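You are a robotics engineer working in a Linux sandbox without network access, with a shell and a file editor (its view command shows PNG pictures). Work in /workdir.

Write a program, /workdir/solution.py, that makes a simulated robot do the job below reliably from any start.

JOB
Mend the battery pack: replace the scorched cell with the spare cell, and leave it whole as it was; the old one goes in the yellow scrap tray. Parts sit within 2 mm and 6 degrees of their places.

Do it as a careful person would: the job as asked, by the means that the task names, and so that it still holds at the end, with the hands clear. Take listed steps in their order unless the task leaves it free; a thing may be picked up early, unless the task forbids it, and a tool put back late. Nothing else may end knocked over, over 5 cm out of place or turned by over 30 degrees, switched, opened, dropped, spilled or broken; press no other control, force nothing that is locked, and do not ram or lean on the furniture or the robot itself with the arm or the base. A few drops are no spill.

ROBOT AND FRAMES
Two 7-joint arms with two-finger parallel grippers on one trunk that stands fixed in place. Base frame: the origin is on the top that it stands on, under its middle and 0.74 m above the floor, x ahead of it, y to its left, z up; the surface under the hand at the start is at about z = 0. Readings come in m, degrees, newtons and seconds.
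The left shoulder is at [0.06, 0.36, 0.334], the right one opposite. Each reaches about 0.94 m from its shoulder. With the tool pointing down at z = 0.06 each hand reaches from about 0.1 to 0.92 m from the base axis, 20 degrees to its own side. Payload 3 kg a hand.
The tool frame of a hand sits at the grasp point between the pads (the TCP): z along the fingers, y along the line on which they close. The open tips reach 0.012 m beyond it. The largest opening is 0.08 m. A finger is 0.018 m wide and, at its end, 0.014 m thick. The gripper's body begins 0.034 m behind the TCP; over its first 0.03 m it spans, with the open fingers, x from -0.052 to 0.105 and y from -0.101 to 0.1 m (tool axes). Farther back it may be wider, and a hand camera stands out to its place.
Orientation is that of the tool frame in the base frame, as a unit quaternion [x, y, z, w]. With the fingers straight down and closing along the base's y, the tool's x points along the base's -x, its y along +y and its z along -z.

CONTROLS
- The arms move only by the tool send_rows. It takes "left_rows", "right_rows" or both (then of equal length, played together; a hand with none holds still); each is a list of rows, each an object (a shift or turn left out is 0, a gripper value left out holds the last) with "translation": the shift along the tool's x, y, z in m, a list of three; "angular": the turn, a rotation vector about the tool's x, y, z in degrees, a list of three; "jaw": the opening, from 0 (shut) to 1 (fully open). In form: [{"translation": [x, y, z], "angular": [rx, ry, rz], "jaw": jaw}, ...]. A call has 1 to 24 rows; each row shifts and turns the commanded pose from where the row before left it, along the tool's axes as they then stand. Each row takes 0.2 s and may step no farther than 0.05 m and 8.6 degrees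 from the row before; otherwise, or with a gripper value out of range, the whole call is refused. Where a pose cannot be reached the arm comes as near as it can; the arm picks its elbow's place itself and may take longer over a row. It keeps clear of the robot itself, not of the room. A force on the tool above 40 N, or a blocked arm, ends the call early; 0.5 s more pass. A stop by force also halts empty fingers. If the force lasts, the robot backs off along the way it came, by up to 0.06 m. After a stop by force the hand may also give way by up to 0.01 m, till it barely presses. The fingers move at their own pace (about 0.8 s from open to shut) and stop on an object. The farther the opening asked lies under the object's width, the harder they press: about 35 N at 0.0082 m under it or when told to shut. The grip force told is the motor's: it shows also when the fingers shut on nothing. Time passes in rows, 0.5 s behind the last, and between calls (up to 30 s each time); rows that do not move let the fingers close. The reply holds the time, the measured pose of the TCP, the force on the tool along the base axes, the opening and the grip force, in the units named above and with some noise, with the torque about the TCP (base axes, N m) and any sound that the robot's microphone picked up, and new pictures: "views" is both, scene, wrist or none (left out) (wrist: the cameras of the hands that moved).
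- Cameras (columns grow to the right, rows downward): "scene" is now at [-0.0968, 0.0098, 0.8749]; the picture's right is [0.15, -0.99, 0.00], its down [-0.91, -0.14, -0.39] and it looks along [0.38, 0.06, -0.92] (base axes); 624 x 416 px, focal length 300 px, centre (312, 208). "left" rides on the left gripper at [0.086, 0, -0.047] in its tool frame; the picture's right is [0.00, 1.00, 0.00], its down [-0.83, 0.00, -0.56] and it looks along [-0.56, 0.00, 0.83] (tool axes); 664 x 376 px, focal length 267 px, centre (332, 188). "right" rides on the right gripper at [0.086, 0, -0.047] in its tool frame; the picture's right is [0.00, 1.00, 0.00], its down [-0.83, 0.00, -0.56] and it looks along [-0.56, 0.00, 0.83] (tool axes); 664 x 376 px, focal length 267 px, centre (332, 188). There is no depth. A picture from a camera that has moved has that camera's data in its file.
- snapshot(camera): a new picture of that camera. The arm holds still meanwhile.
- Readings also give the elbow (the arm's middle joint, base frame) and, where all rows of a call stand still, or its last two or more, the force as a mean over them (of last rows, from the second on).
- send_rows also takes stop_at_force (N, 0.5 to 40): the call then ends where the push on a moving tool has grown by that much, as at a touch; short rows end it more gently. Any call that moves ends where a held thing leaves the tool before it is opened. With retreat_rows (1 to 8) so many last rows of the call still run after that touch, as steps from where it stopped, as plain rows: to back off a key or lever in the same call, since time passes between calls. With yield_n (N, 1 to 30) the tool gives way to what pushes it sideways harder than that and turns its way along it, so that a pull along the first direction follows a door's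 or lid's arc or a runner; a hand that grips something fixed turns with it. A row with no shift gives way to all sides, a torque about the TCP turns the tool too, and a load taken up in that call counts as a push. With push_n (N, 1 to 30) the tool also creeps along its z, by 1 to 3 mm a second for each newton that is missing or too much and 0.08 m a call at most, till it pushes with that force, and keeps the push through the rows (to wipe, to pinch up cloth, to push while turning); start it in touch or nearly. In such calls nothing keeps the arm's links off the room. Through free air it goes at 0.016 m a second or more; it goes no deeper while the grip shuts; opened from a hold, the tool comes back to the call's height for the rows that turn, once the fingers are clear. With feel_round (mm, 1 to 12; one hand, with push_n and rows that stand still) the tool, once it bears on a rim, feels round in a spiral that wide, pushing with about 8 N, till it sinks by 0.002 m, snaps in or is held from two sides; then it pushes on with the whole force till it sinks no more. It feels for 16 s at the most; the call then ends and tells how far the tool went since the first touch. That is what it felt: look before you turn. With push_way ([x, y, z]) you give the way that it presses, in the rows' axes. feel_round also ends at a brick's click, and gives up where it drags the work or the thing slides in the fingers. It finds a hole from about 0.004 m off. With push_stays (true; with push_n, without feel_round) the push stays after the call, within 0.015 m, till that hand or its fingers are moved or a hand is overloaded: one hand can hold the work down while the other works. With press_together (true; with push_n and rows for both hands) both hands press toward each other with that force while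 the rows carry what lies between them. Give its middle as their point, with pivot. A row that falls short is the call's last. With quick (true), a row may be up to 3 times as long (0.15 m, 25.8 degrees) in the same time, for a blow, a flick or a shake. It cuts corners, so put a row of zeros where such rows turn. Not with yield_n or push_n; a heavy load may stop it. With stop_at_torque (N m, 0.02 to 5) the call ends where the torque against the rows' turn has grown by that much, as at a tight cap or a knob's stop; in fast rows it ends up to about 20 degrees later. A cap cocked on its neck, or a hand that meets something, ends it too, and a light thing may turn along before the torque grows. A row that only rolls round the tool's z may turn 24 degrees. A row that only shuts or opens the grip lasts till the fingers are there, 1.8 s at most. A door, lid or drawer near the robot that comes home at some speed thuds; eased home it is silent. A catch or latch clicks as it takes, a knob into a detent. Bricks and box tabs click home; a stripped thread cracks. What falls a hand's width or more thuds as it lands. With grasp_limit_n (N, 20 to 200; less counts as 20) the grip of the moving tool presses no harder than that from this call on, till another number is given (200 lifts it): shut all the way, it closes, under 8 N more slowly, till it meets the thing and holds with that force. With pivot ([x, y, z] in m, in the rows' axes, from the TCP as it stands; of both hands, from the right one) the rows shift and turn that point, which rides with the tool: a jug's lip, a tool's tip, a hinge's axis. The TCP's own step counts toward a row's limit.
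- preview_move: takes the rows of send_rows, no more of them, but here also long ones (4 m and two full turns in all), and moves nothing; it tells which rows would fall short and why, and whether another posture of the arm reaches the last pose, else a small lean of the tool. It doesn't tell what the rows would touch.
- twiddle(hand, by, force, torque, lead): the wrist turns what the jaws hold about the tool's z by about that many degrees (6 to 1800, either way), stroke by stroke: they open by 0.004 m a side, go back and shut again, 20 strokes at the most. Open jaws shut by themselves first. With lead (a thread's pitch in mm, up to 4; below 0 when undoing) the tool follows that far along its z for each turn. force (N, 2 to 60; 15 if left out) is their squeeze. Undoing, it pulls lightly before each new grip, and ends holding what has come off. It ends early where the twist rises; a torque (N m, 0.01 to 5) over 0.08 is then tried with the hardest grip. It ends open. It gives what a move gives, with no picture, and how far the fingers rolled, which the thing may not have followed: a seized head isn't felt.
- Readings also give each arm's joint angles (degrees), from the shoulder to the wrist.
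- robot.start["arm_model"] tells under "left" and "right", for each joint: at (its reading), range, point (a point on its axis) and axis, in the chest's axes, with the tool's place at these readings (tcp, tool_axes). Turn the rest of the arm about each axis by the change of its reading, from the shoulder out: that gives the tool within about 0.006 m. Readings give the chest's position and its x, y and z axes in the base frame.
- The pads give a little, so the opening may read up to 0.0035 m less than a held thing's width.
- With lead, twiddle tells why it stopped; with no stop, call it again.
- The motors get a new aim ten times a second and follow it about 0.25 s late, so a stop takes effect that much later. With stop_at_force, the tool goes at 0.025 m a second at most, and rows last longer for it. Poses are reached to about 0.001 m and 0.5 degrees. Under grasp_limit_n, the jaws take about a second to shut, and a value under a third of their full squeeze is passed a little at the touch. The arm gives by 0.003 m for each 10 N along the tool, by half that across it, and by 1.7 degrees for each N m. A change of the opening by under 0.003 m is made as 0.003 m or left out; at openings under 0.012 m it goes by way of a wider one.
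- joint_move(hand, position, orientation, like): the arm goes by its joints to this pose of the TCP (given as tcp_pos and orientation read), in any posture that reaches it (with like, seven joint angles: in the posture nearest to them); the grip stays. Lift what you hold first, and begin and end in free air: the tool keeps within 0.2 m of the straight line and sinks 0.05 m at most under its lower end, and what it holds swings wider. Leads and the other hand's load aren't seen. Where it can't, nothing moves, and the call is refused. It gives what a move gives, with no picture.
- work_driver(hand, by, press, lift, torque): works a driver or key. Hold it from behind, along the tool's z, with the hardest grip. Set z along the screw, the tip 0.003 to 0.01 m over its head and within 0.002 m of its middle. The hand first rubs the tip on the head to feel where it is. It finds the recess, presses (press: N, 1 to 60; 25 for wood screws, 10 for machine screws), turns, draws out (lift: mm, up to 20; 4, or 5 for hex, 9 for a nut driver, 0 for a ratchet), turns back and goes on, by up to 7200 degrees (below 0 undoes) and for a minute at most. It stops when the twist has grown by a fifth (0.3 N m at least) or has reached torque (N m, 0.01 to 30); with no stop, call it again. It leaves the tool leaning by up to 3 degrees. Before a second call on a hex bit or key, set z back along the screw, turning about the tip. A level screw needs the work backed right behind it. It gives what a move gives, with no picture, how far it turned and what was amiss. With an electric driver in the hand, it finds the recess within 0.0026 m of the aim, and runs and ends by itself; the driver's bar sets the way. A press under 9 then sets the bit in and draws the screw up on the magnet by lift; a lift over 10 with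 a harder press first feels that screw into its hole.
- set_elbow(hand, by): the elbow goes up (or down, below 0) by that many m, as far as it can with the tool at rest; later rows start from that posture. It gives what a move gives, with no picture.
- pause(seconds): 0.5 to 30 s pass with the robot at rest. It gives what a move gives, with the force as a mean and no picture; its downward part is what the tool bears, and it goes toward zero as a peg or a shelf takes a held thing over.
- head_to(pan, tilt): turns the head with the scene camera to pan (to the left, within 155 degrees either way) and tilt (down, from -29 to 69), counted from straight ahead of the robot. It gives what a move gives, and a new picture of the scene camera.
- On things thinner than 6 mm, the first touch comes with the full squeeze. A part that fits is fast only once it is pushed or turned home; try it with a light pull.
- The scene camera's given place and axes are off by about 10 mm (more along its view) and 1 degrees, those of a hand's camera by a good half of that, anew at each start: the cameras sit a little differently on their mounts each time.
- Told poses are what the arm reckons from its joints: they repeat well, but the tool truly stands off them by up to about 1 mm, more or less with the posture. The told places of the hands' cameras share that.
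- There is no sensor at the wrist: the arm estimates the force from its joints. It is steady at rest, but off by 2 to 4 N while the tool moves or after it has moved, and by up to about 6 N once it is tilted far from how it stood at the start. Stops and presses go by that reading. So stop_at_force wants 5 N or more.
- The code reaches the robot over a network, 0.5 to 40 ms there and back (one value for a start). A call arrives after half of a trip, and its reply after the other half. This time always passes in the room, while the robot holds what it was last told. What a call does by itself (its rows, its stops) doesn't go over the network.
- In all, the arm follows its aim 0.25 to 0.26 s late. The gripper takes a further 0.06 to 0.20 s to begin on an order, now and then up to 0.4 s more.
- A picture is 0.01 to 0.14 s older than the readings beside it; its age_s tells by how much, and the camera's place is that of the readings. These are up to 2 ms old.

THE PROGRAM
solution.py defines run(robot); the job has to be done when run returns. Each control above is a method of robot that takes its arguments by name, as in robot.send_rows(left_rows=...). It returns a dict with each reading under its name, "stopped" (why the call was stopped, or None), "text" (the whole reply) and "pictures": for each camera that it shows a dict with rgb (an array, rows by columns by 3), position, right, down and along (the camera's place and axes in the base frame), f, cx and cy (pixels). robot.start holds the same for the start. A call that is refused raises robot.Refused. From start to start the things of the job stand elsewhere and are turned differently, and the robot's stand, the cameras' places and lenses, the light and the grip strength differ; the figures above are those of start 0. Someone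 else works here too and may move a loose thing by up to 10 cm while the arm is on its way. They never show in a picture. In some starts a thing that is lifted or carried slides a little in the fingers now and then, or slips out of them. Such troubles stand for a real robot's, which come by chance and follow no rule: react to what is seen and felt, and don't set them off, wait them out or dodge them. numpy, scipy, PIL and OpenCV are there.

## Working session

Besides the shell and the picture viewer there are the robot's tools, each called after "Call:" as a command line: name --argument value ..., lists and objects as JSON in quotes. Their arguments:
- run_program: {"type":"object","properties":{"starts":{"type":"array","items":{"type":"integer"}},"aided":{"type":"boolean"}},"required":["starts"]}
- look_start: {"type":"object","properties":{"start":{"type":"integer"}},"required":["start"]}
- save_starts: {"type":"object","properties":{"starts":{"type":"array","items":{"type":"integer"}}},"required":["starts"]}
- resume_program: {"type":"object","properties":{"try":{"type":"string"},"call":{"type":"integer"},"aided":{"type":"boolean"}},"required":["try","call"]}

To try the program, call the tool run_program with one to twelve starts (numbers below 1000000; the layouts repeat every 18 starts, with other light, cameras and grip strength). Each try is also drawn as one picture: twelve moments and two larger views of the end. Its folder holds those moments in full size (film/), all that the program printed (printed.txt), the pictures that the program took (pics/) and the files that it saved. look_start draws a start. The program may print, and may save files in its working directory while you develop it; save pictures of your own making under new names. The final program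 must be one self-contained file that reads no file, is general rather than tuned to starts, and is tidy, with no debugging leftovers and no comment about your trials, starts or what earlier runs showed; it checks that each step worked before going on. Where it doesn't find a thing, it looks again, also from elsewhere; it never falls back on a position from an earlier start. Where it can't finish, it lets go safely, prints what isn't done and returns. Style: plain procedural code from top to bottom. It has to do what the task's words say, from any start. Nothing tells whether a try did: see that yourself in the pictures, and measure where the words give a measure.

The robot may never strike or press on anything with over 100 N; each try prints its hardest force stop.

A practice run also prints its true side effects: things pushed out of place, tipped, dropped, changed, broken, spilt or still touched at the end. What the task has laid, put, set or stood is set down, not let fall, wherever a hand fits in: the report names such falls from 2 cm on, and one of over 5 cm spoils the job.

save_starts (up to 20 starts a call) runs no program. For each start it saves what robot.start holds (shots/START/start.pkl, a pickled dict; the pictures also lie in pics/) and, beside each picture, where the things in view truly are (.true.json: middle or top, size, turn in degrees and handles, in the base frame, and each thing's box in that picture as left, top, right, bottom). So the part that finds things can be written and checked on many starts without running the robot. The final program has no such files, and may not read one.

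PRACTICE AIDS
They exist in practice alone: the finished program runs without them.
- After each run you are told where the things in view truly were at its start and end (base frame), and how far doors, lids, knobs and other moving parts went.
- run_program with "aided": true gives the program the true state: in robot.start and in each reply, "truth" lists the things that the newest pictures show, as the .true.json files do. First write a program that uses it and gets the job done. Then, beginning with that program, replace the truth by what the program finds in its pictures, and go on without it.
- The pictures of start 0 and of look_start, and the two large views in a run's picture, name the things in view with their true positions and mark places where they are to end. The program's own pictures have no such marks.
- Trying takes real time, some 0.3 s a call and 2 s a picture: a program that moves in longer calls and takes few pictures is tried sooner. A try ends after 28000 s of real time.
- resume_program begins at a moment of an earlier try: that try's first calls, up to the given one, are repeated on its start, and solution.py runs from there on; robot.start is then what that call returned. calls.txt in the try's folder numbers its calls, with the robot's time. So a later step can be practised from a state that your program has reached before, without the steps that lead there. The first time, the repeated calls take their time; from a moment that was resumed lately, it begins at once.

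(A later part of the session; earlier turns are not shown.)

View /workdir/v/a1.png

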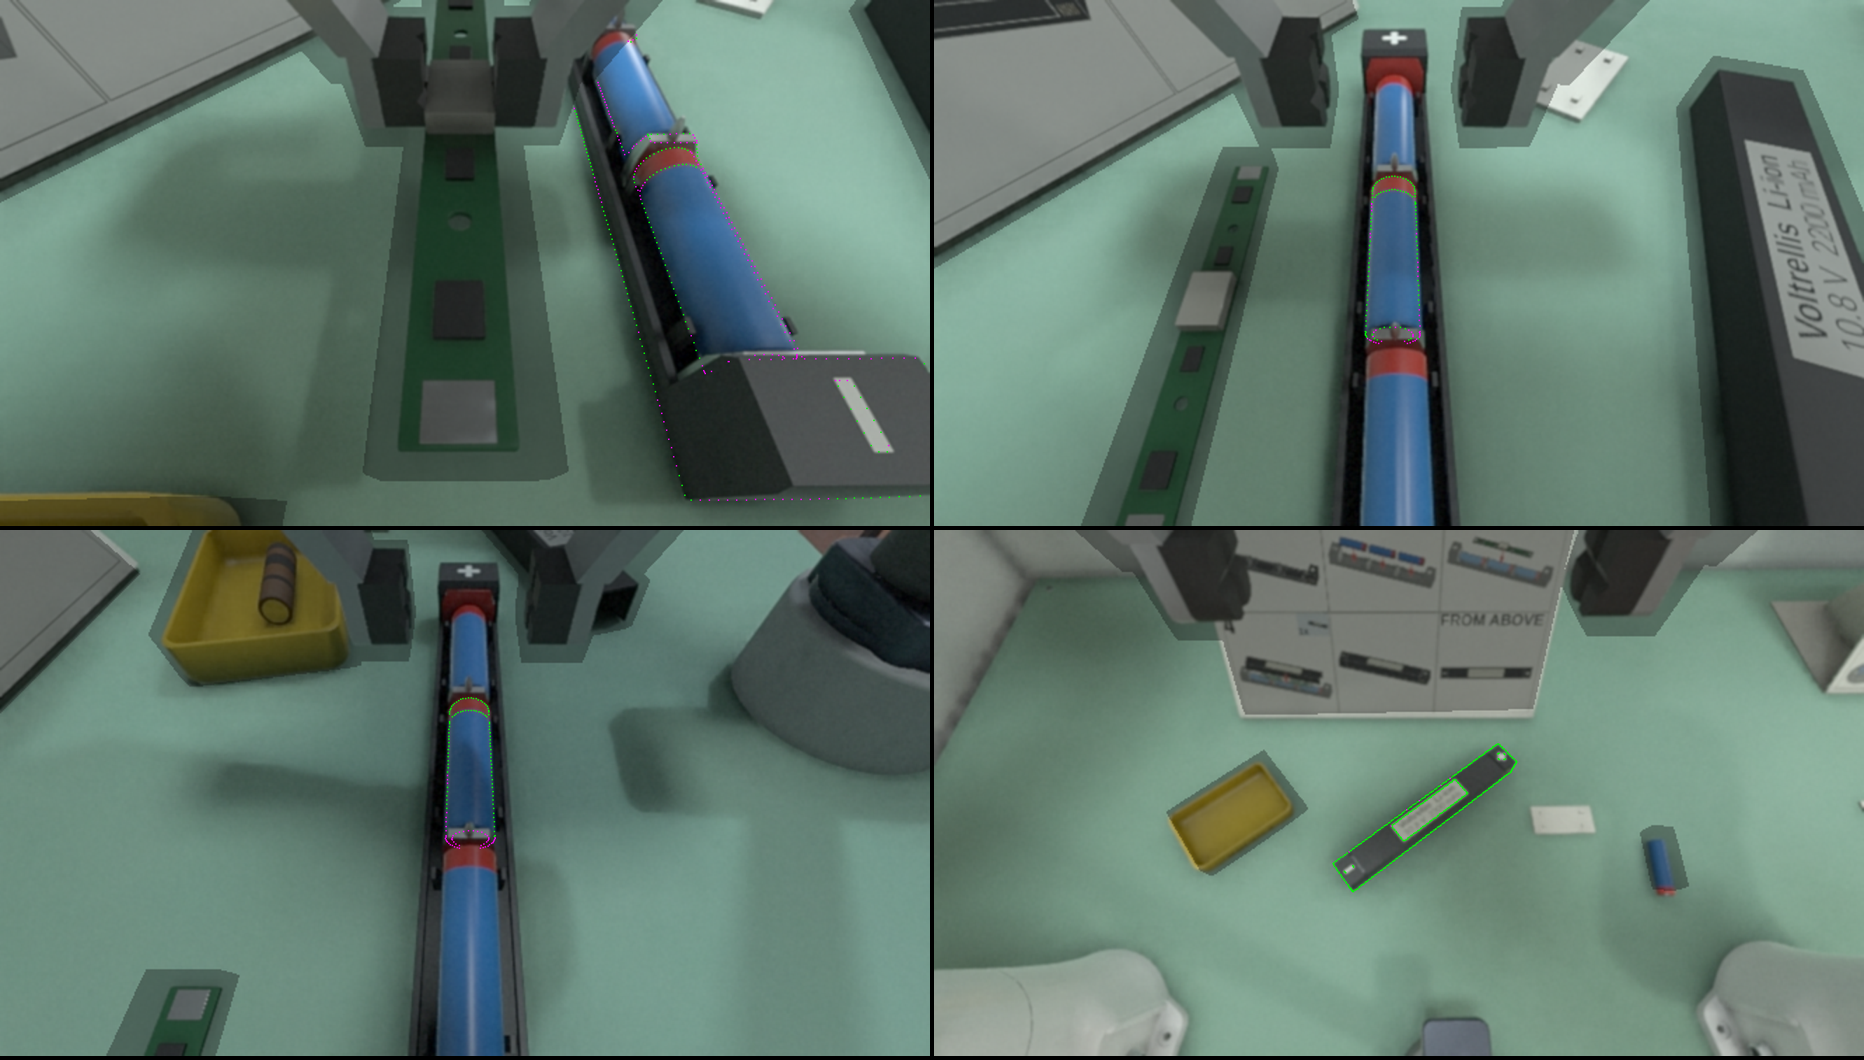

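```bash
cd /workdir/src; wc -l *.py; cat a_head.py b_arm.py c_move.py
```

```text
   85 a_head.py
  131 b_arm.py
  208 c_move.py
  191 d_plan.py
   52 e_debug.py
  195 e_look.py
  334 e_see.py
  119 e_stub.py
  348 f_job.py
   22 t_c.py
   16 t_cal.py
    9 t_cv.py
  162 t_data.py
   23 t_h.py
   24 t_l.py
    1 t_m.py
   18 t_o.py
    9 t_park.py
   28 t_plan.py
    7 t_r.py
   13 t_reach.py
   14 t_reach2.py
   19 t_res.py
   43 t_w.py
   46 t_x.py
   19 t_y.py
   10 t_z.py
 2146 total
"""Mend the battery pack: cover off, board off, swap the scorched cell, board and cover back on."""
import time  # DEBUG
import cv2
import numpy as np
from scipy import ndimage
from scipy.optimize import least_squares
from scipy.sparse.csgraph import dijkstra
from scipy.spatial import ConvexHull
from scipy.spatial.transform import Rotation

HANDS = ("left", "right")
OTHER = {"left": "right", "right": "left"}
UP = np.array([0.0, 0.0, 1.0])
state = {}


class Trouble(Exception):
    """A step that did not work."""


# ---------------------------------------------------------------- geometry

def rot_z(degrees):
    c, s = np.cos(np.radians(degrees)), np.sin(np.radians(degrees))
    o = np.zeros_like(c)
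    return np.stack([c, -s, o, s, c, o, o, o, o + 1], -1).reshape(np.shape(c) + (3, 3))


def rot_y(degrees):
    c, s = np.cos(np.radians(degrees)), np.sin(np.radians(degrees))
    o = np.zeros_like(c)
    return np.stack([c, o, s, o, o + 1, o, -s, o, c], -1).reshape(np.shape(c) + (3, 3))


def frame(position, axes):
    T = np.eye(4)
    T[:3, :3], T[:3, 3] = axes, position
    return T


def flat(x, y, z, yaw):
    """The frame of a thing that lies level."""
    return frame([x, y, z], rot_z(yaw))


def shift(x=0.0, y=0.0, z=0.0):
    return frame([x, y, z], np.eye(3))


def twist(vector):
    """A frame from a shift and a rotation vector."""
    return frame(vector[:3], Rotation.from_rotvec(vector[3:6]).as_matrix())


def inverse(T):
    return frame(-T[:3, :3].T @ T[:3, 3], T[:3, :3].T)


def apply(T, points):
    return np.asarray(points) @ T[:3, :3].T + T[:3, 3]


def yaw_of(T):
    return np.degrees(np.arctan2(T[1, 1], T[0, 1])) - 90.0


def wrap(degrees):
    return (degrees + 180.0) % 360.0 - 180.0


def difference(A, B):
    """Distance (m) and angle (degrees) between two frames."""
    turn = Rotation.from_matrix(A[:3, :3].T @ B[:3, :3]).magnitude()
    return np.linalg.norm(A[:3, 3] - B[:3, 3]), np.degrees(turn)


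def downward(x, y, z, heading, lean=0.0):
    """A tool frame with the fingers down; the hand camera looks towards heading."""
    return frame([x, y, z], rot_z(heading) @ rot_y(180.0 - lean))


def at_height(T, z):
    return shift(z=z - T[2, 3]) @ T


# ---------------------------------------------------------------- the arms' shape and reach
# The right arm is modelled; the left one is its mirror image.

MIRROR = {"right": np.array([1.0, 1.0, 1.0]), "left": np.array([1.0, -1.0, 1.0])}
SHOULDER = np.array([0.06, -0.36, 0.334])
UPPER_ARM = np.array([0.0825, 0.0, 0.316])
FOREARM = np.array([-0.0825, 0.0, 0.384])
WRIST = np.array([-0.088, 0.0, 0.207])
LIMITS = np.array([[-164, 164], [-99, 99], [-164, 164], [6, 174], [-164, 164], [-33, 179], [-203, 113]])
SWIVELS = np.concatenate([np.arange(-4, 4.1, 0.5), np.arange(6, 51, 2.0), -np.arange(6, 51, 2.0)])
LINK_BALLS = [np.array(balls) for balls in (
    [(0, -0.065, 0, 0.062), (0, 0.065, 0, 0.062), (0, 0.03, -0.08, 0.065), (0, -0.03, -0.08, 0.06)],
    [(0, 0, 0.08, 0.07), (0, 0, 0.15, 0.062), (0.015, 0, 0.22, 0.066)],
    [(0, 0.055, 0, 0.06), (0, -0.055, 0, 0.06), (-0.05, 0, 0.06, 0.066), (-0.0825, 0, 0.13, 0.06),
     (-0.0825, 0, 0.19, 0.06)],
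    [(0, 0.05, -0.15, 0.05), (0, 0.085, -0.1, 0.04), (0, 0.088, -0.05, 0.042), (0, 0.08, 0, 0.05)],
    [(0, 0.005, 0, 0.056), (-0.045, 0, 0, 0.056), (-0.088, 0, -0.04, 0.047), (-0.088, 0, 0.01, 0.049),
     (-0.088, 0, 0.06, 0.049)],
    [(0, -0.075, -0.066, 0.035), (0, -0.04, -0.066, 0.035), (0, 0.04, -0.066, 0.035), (0, 0.075, -0.066, 0.035),
     (0, 0, -0.115, 0.049), (-0.022, 0, -0.062, 0.033), (0.045, 0, -0.075, 0.02), (0.09, 0, -0.056, 0.022),
     (0, -0.035, -0.01, 0.022), (0, 0.035, -0.01, 0.022)])]
RADII = np.concatenate([balls[:, 3] for balls in LINK_BALLS])
LINK = np.concatenate([[i] * len(balls) for i, balls in enumerate(LINK_BALLS)])
FIXED_BALLS = np.array(
    [(0.06, side * 0.36, z, r) for side in (1, -1) for z, r in ((0.03, 0.075), (0.1, 0.066), (0.18, 0.062))]
    + [(-0.02, side * y, 0.04, 0.075) for side in (1, -1) for y in (0.33, 0.39)]
    + [(0, 0, 0.02, 0.056), (0, 0, 0.07, 0.04), (0.05, 0.012, 0.098, 0.024), (0.05, -0.012, 0.098, 0.024),
       (0.015, 0, 0.1, 0.034)]
    + [(-0.18 * (z - 0.11), 0, z, 0.024) for z in np.arange(0.14, 0.85, 0.035)])
WALLS = np.array([0.72, 0.61])
NEIGHBOUR = np.array([0.4, -0.47, 0.28])
LEAFLET_HALF_WIDTH, LEAFLET_HEIGHT, LEAFLET_SLOPE = 0.21, 0.265, np.radians(62.0)
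PARKED = np.array([20.0, -25.0, -24.0, 124.0, -10.0, 79.0, -2.0])


def link_frames(q):
    q = np.asarray(q, float)
    r1 = rot_z(q[..., 0])
    r3 = r1 @ rot_y(q[..., 1]) @ rot_z(q[..., 2])
    r4 = r3 @ rot_y(q[..., 3])
    r5 = r4 @ rot_z(q[..., 4])
    r6 = r5 @ rot_y(q[..., 5])
    elbow = SHOULDER + r3 @ UPPER_ARM
    wrist = elbow + r4 @ FOREARM
    shoulder = np.broadcast_to(SHOULDER, elbow.shape)
    return [(shoulder, r1), (shoulder, r3), (elbow, r4), (wrist, r5), (wrist, r6),
            (wrist + r6 @ WRIST, r6 @ rot_z(q[..., 6]))]


def tool_at(hand, q):
    position, axes = link_frames(q)[-1]
    m = MIRROR[hand]
    return frame(position * m, axes * m * m[:, None])


def arm_balls(hand, q):
    balls = [p[..., None, :] + b[:, :3] @ np.swapaxes(axes, -1, -2) for (p, axes), b in zip(link_frames(q), LINK_BALLS)]
    return np.concatenate(balls, -2) * MIRROR[hand]


def postures(hand, T, rises=(0.0,)):
    """Sets of joint angles, the most natural first, that reach the tool frame raised by each of the rises."""
    m = MIRROR[hand]
    position, axes = T[:3, 3] * m, T[:3, :3] * m * m[:, None]
    out = position - WRIST[2] * axes[:, 2] - SHOULDER
    middle = wrap(np.degrees(np.arctan2(out[1], out[0])) - yaw_of(axes) + 45.0) - 45.0
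    q7 = middle + SWIVELS[:, None] + np.zeros(len(rises))
    r6 = axes @ rot_z(-q7)
    reach = position + np.outer(rises, UP) - r6 @ WRIST - SHOULDER
    a, b = np.linalg.norm(UPPER_ARM), np.linalg.norm(FOREARM)
    bend = ((reach ** 2).sum(-1) - a * a - b * b) / (2 * a * b)
    q4 = np.degrees(np.arccos(np.clip(bend, -1, 1)) + np.arctan2(UPPER_ARM[0], UPPER_ARM[2])
                    - np.arctan2(FOREARM[0], FOREARM[2]))
    x4, _, z4 = np.moveaxis(rot_y(-q4) @ UPPER_ARM + FOREARM, -1, 0)
    x6, y6, z6 = np.einsum("nkji,nkj->ink", r6, reach)
    q5 = np.degrees(np.arcsin(np.clip(-y6 / x4, -1, 1)))
    q6 = wrap(np.degrees(np.arctan2(x4 * np.cos(np.radians(q5)), z4) - np.arctan2(x6, z6)))
    r3 = r6 @ rot_y(-q6) @ rot_z(-q5) @ rot_y(-q4)
    sign = np.where(r3[..., 2, 0] <= 0, 1.0, -1.0)
    q2 = sign * np.degrees(np.arccos(np.clip(r3[..., 2, 2], -1, 1)))
    q1 = np.degrees(np.arctan2(sign * r3[..., 1, 2], sign * r3[..., 0, 2]))
    q3 = np.degrees(np.arctan2(sign * r3[..., 2, 1], -sign * r3[..., 2, 0]))
    q = np.stack([q1, q2, q3, q4, q5, q6, q7], -1)
    spare = np.minimum(q - LIMITS[:, 0], LIMITS[:, 1] - q)
    good = ((abs(bend) < 0.97) & (abs(q5) < 45) & (abs(q3) < np.maximum(45, 70 - 2 * abs(q2)))
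            & (spare.min(-1) > 4) & (q4 + 0.15 * abs(q5) < 170)).all(-1)
    awkward = ((q3 / 30) ** 2 + (q5 / 30) ** 2 + (np.clip(7 - spare, 0, None) ** 2).sum(-1) / 4).sum(-1)
    return q[good][np.argsort(awkward[good])]


def ball_gap(A, a_radii, B, b_radii):
    distance = np.linalg.norm(A[..., :, None, :] - B[..., None, :, :], axis=-1)
    return (distance - a_radii[:, None] - b_radii).min((-1, -2))


def room_gap(balls, radii):
    """Gap to the leaflet's stand, the walls and the robot's fixed parts."""
    beside = np.linalg.norm(np.clip((balls - NEIGHBOUR) * [-1, 1, 1], 0, None), axis=-1)
    gap = np.minimum((WALLS - balls[..., :2]).min(-1), beside)
    if state.get("leaflet") is not None:
        x, y, z = np.moveaxis(apply(inverse(state["leaflet"]), balls), -1, 0)
        face = z * np.cos(LEAFLET_SLOPE) - y * np.sin(LEAFLET_SLOPE)
        outside = np.maximum(face, np.maximum(abs(x) - LEAFLET_HALF_WIDTH, z - LEAFLET_HEIGHT))
        gap = np.minimum(gap, outside - (0.003 if len(state["calibrated"]) == 2 else 0.018))
    return np.minimum((gap - radii).min(-1), ball_gap(balls, radii, FIXED_BALLS[:, :3], FIXED_BALLS[:, 3]))


def clearance(hand, q, other_q=PARKED, load=()):
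    """The least gap round the arm at these joint angles; load is from where to where along x a held thing reaches."""
    balls = arm_balls(hand, q)
    outer, radii = balls[..., LINK >= 2, :], RADII[LINK >= 2]
    far, far_radii = balls[..., LINK >= 4, :], RADII[LINK >= 4]
    if load:
        position, axes = link_frames(q)[-1]
        line = np.outer(np.linspace(*load, 7), [1, 0, 0]) + [0, 0, 0.008]
        held = (position[..., None, :] + line @ np.swapaxes(axes, -1, -2)) * MIRROR[hand]
        outer, radii = np.concatenate([outer, held], -2), np.append(radii, [0.022] * 7)
    gap = np.minimum(room_gap(outer, radii), ball_gap(outer, radii, arm_balls(OTHER[hand], other_q), RADII))
    return np.minimum(gap, ball_gap(far, far_radii, balls[..., LINK <= 1, :], RADII[LINK <= 1]) + 0.01)


def posture(hand, T, rises=(0.0,), other_q=PARKED, load=(), margin=None):
    """The most natural of the postures that keep clear of everything, or None."""
    q = postures(hand, T, rises)
    for some in (q[:1], q[1::3]):
        if len(some):
            clear = clearance(hand, some, other_q, load).min(-1) > (margin or state["margin"])
            if clear.any():
                return some[clear][0]
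    return None


# ---------------------------------------------------------------- moving

def call(name, **arguments):
    reply = getattr(state["robot"], name)(**arguments)
    if "left_tcp_pos" in reply:
        state["reply"] = reply
    state["sounds"] += [line for line in reply["text"].split("\n") if "heard" in line]
    for l in reply["text"].split("\n"):  # DEBUG
        if not l.startswith(("left_", "right_", "chest", "head", "time_s", "stops so far")) and "joints allow" not in l and name != "snapshot":  # DEBUG
            log("   >>", name, l)  # DEBUG
    return reply


def reading(hand, name):
    return np.array(state["reply"][hand + "_" + name], float)


def tool(hand):
    return frame(reading(hand, "tcp_pos"), Rotation.from_quat(reading(hand, "orientation")).as_matrix())


def joints(hand):
    return reading(hand, "joint angles")


def heard(sound):
    return any(sound in line for line in state["sounds"])


def follow(hand, goal, shares, opening=None, **options):
    """Moves the tool along a line in rows of these shares. Tells whether it ran through without a stop."""
    start = state["aim"][hand]
    way = goal[:3, 3] - start[:3, 3]
    turn = Rotation.from_matrix(start[:3, :3].T @ goal[:3, :3]).as_rotvec()
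    rows, done = [], 0.0
    for share in np.array(shares) / np.sum(shares):
        axes = start[:3, :3] @ Rotation.from_rotvec(turn * done).as_matrix()
        rows.append({"translation": (axes.T @ way * share).tolist(), "angular": np.degrees(turn * share).tolist()})
        if opening is not None:
            rows[-1]["jaw"] = opening / 0.08
        done += share
    reply = call("send_rows", **{hand + "_rows": rows}, **options)
    short = bool(reply["stopped"]) or "out of reach" in reply["text"]
    state["aim"][hand] = tool(hand) if short else goal
    return not short


def straight(hand, goal, step=0.015, opening=None, **options):
    distance, angle = difference(state["aim"][hand], goal)
    return follow(hand, goal, [1] * int(np.clip(np.ceil(max(distance / step, angle / 4)), 1, 24)), opening, **options)


def settle(hand, goal, within=0.0004):
    """Moves the tool along a line and corrects what is left over."""
    aim = goal
    for _ in range(4):
        if not straight(hand, aim, 0.01) and state["reply"]["stopped"]:
            raise Trouble("the %s hand was stopped: %s" % (hand, state["reply"]["stopped"]))
        distance, angle = difference(tool(hand), goal)
        if distance < within and angle < 600 * within:
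            return
        aim = goal @ inverse(tool(hand)) @ state["aim"][hand]
    if distance > 0.002 or angle > 1.5:
        raise Trouble("the %s hand does not reach its place" % hand)


def lower(hand, depth, force=7.0, step=0.002):
    """Lowers the tool, ever more slowly, till it is there or touches. Tells whether it got there."""
    count = int(np.clip(np.ceil((depth - 0.002) / step), 1, 21))
    shares = [max(depth - 0.002, 0.0005) / count] * count + [0.001, 0.0005, 0.0005]
    return follow(hand, shift(z=-depth) @ state["aim"][hand], shares, stop_at_force=force)


def rise(hand, z, step=0.01):
    height = z - tool(hand)[2, 3]
    return height < 0.002 or straight(hand, shift(z=height) @ state["aim"][hand], step)


def set_opening(hand, opening, **options):
    call("send_rows", **{hand + "_rows": [{"jaw": min(opening / 0.08, 1.0)}]}, **options)
    return float(reading(hand, "width"))


def legs(hand, start, end, load, depth=0):
    """Splits a move by the joints until the tool keeps its height on each leg."""
    A, B, M = tool_at(hand, start), tool_at(hand, end), tool_at(hand, (start + end) / 2)
    low, high = sorted((A[2, 3], B[2, 3]))
    if depth > 2 or (M[2, 3] > min(low, 0.1) - 0.004 and (not load or M[2, 3] < high + 0.008)):
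        return [end]
    middle = postures(hand, at_height(M, (low + high) / 2))[:, 0]
    if not len(middle):
        return [end]
    middle = middle[np.argmin(np.linalg.norm(middle - (start + end) / 2, axis=1))]
    return legs(hand, start, middle, load, depth + 1) + legs(hand, middle, end, load, depth + 1)


def clear_legs(hand, start, end, other_q, load, wish):
    """The legs of a direct move, or None where it comes too near something or sags."""
    path = [start] + legs(hand, start, end, load)
    fine = np.vstack([np.linspace(p, q, 4 + int(abs(q - p).max() / 3)) for p, q in zip(path, path[1:])])
    z = link_frames(fine)[-1][0][:, 2]
    gap = clearance(hand, fine, other_q, load)
    gone = np.cumsum(np.append(0, abs(np.diff(fine, axis=0)).max(1)))
    need = np.minimum(wish, np.minimum(gap[0] + wish * gone / 60, gap[-1] + wish * (gone[-1] - gone) / 60) - 0.003)
    return path[1:] if z.min() > min(z[0], z[-1], 0.1) - 0.007 and (gap > need).all() else None


def waypoints(hand, start, end, other_q, load):
    """Postures in open space round the way from start to end."""
    chance, found = state["chance"], []
    A, B = tool_at(hand, start), tool_at(hand, end)
    for _ in range(300):
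        place, turn = np.clip(chance.uniform(-0.5, 1.5, 2), 0, 1)
        x, y = A[:2, 3] + place * (B[:2, 3] - A[:2, 3]) + chance.normal(0, 0.08, 2)
        low = max(min(A[2, 3], B[2, 3]), 0.055)
        z = max(low, chance.choice([low, low, low, 0.15, 0.25, 0.36]))
        heading = yaw_of(tool_at(hand, start + turn * (end - start)))
        q = posture(hand, downward(x, y, z, heading), other_q=other_q, load=load, margin=0.03)
        if q is not None:
            found.append(q[0])
    return found


def route(hand, start, end, other_q, load):
    """Joint angles to pass through on a clear way from start to end, or None."""
    path = clear_legs(hand, start, end, other_q, load, 0.02)
    if path is not None:
        return path
    nodes = np.array([start, end] + waypoints(hand, start, end, other_q, load))
    places = link_frames(nodes)[-1][0]
    for wish in (0.02, 0.006):
        cost = 0.1 + np.linalg.norm(places[:, None] - places, axis=-1) + abs(nodes[:, None] - nodes).max(-1) / 400
        cost += 5 * bool(load) * (places[:, 2] - places[:, 2].min())
        checked = {}
        while len(checked) < 400:
            length, before = dijkstra(cost, indices=0, return_predecessors=True)
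            if np.isinf(length[1]):
                break
            chain = [1]
            while chain[0]:
                chain.insert(0, before[chain[0]])
            for edge in zip(chain, chain[1:]):
                if edge not in checked:
                    checked[edge] = clear_legs(hand, nodes[edge[0]], nodes[edge[1]], other_q, load, wish)
                if checked[edge] is None:
                    cost[edge] = np.inf
                    break
            else:
                return [q for edge in zip(chain, chain[1:]) for q in checked[edge]]
    return None


def swing(hand, q, goal):
    """One leg of a move by the joints. Where that is refused, the tool goes by rows."""
    before = joints(hand)  # DEBUG
    try:
        call("joint_move", hand=hand, position=goal[:3, 3].tolist(),
             orientation=Rotation.from_matrix(goal[:3, :3]).as_quat().tolist(), like=q.tolist())
        state["aim"][hand] = tool(hand) if state["reply"]["stopped"] else goal
    except state["robot"].Refused as refusal:
        log("REFUSED", hand, P(tool(hand)), P(goal), before.round(), q.round(), str(refusal)[:200])  # DEBUG
        for between in np.linspace(joints(hand), q, 2 + int(abs(q - joints(hand)).max() / 25))[1:-1]:
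            if not straight(hand, tool_at(hand, between)):
                break
        else:
            straight(hand, goal)
    if state["reply"]["stopped"] or difference(tool(hand), goal)[0] > 0.01:
        log("jm", hand, "from", before.round(), "like", q.round(), "got", joints(hand).round(), P(tool(hand)), "other", joints(OTHER[hand]).round(), reading(hand, "force"), "gap %.3f" % clearance(hand, joints(hand), joints(OTHER[hand])))  # DEBUG
        raise Trouble("the %s arm did not get through (%s)" % (hand, state["reply"]["stopped"]))


def go_to_joints(hand, end, goal, load=()):
    for _ in range(3):
        t0 = time.process_time()  # DEBUG
        path = route(hand, joints(hand), end, joints(OTHER[hand]), load)
        if path is None or len(path) > 3 or time.process_time() - t0 > 1:  # DEBUG
            log("route", hand, P(tool(hand)), P(goal), path and len(path), "%.1f cpu" % (time.process_time() - t0))  # DEBUG
        if path is not None:
            for q in path[:-1]:
                swing(hand, q, tool_at(hand, q))
            return swing(hand, end, goal)
    raise Trouble("there is no clear way for the %s hand" % hand)


def park(hand):
    if abs(joints(hand) - PARKED).max() > 15:
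        rise(hand, 0.07)
        go_to_joints(hand, PARKED, tool_at(hand, PARKED))


def travel(hand, goal, drop=0.0, load=(), alone=True):
    """Takes the tool through free air to the goal, in a posture that can then go down by drop."""
    if alone:
        park(OTHER[hand])
    for margin in MARGINS + (0.001,):
        end = posture(hand, goal, (0.0, -drop), joints(OTHER[hand]), load, margin)
        if end is not None:
            break
    else:
        raise Trouble("the %s hand cannot reach its next place" % hand)
    distance, angle = difference(tool(hand), goal)
    if distance > 0.1 or angle > 5 or abs(joints(hand) - end[0]).max() > 25:
        go_to_joints(hand, end[0], goal, load)
    elif not straight(hand, goal):
        if state["reply"]["stopped"]:
            raise Trouble("the %s arm did not get through (%s)" % (hand, state["reply"]["stopped"]))
        go_to_joints(hand, end[0], goal, load)
```

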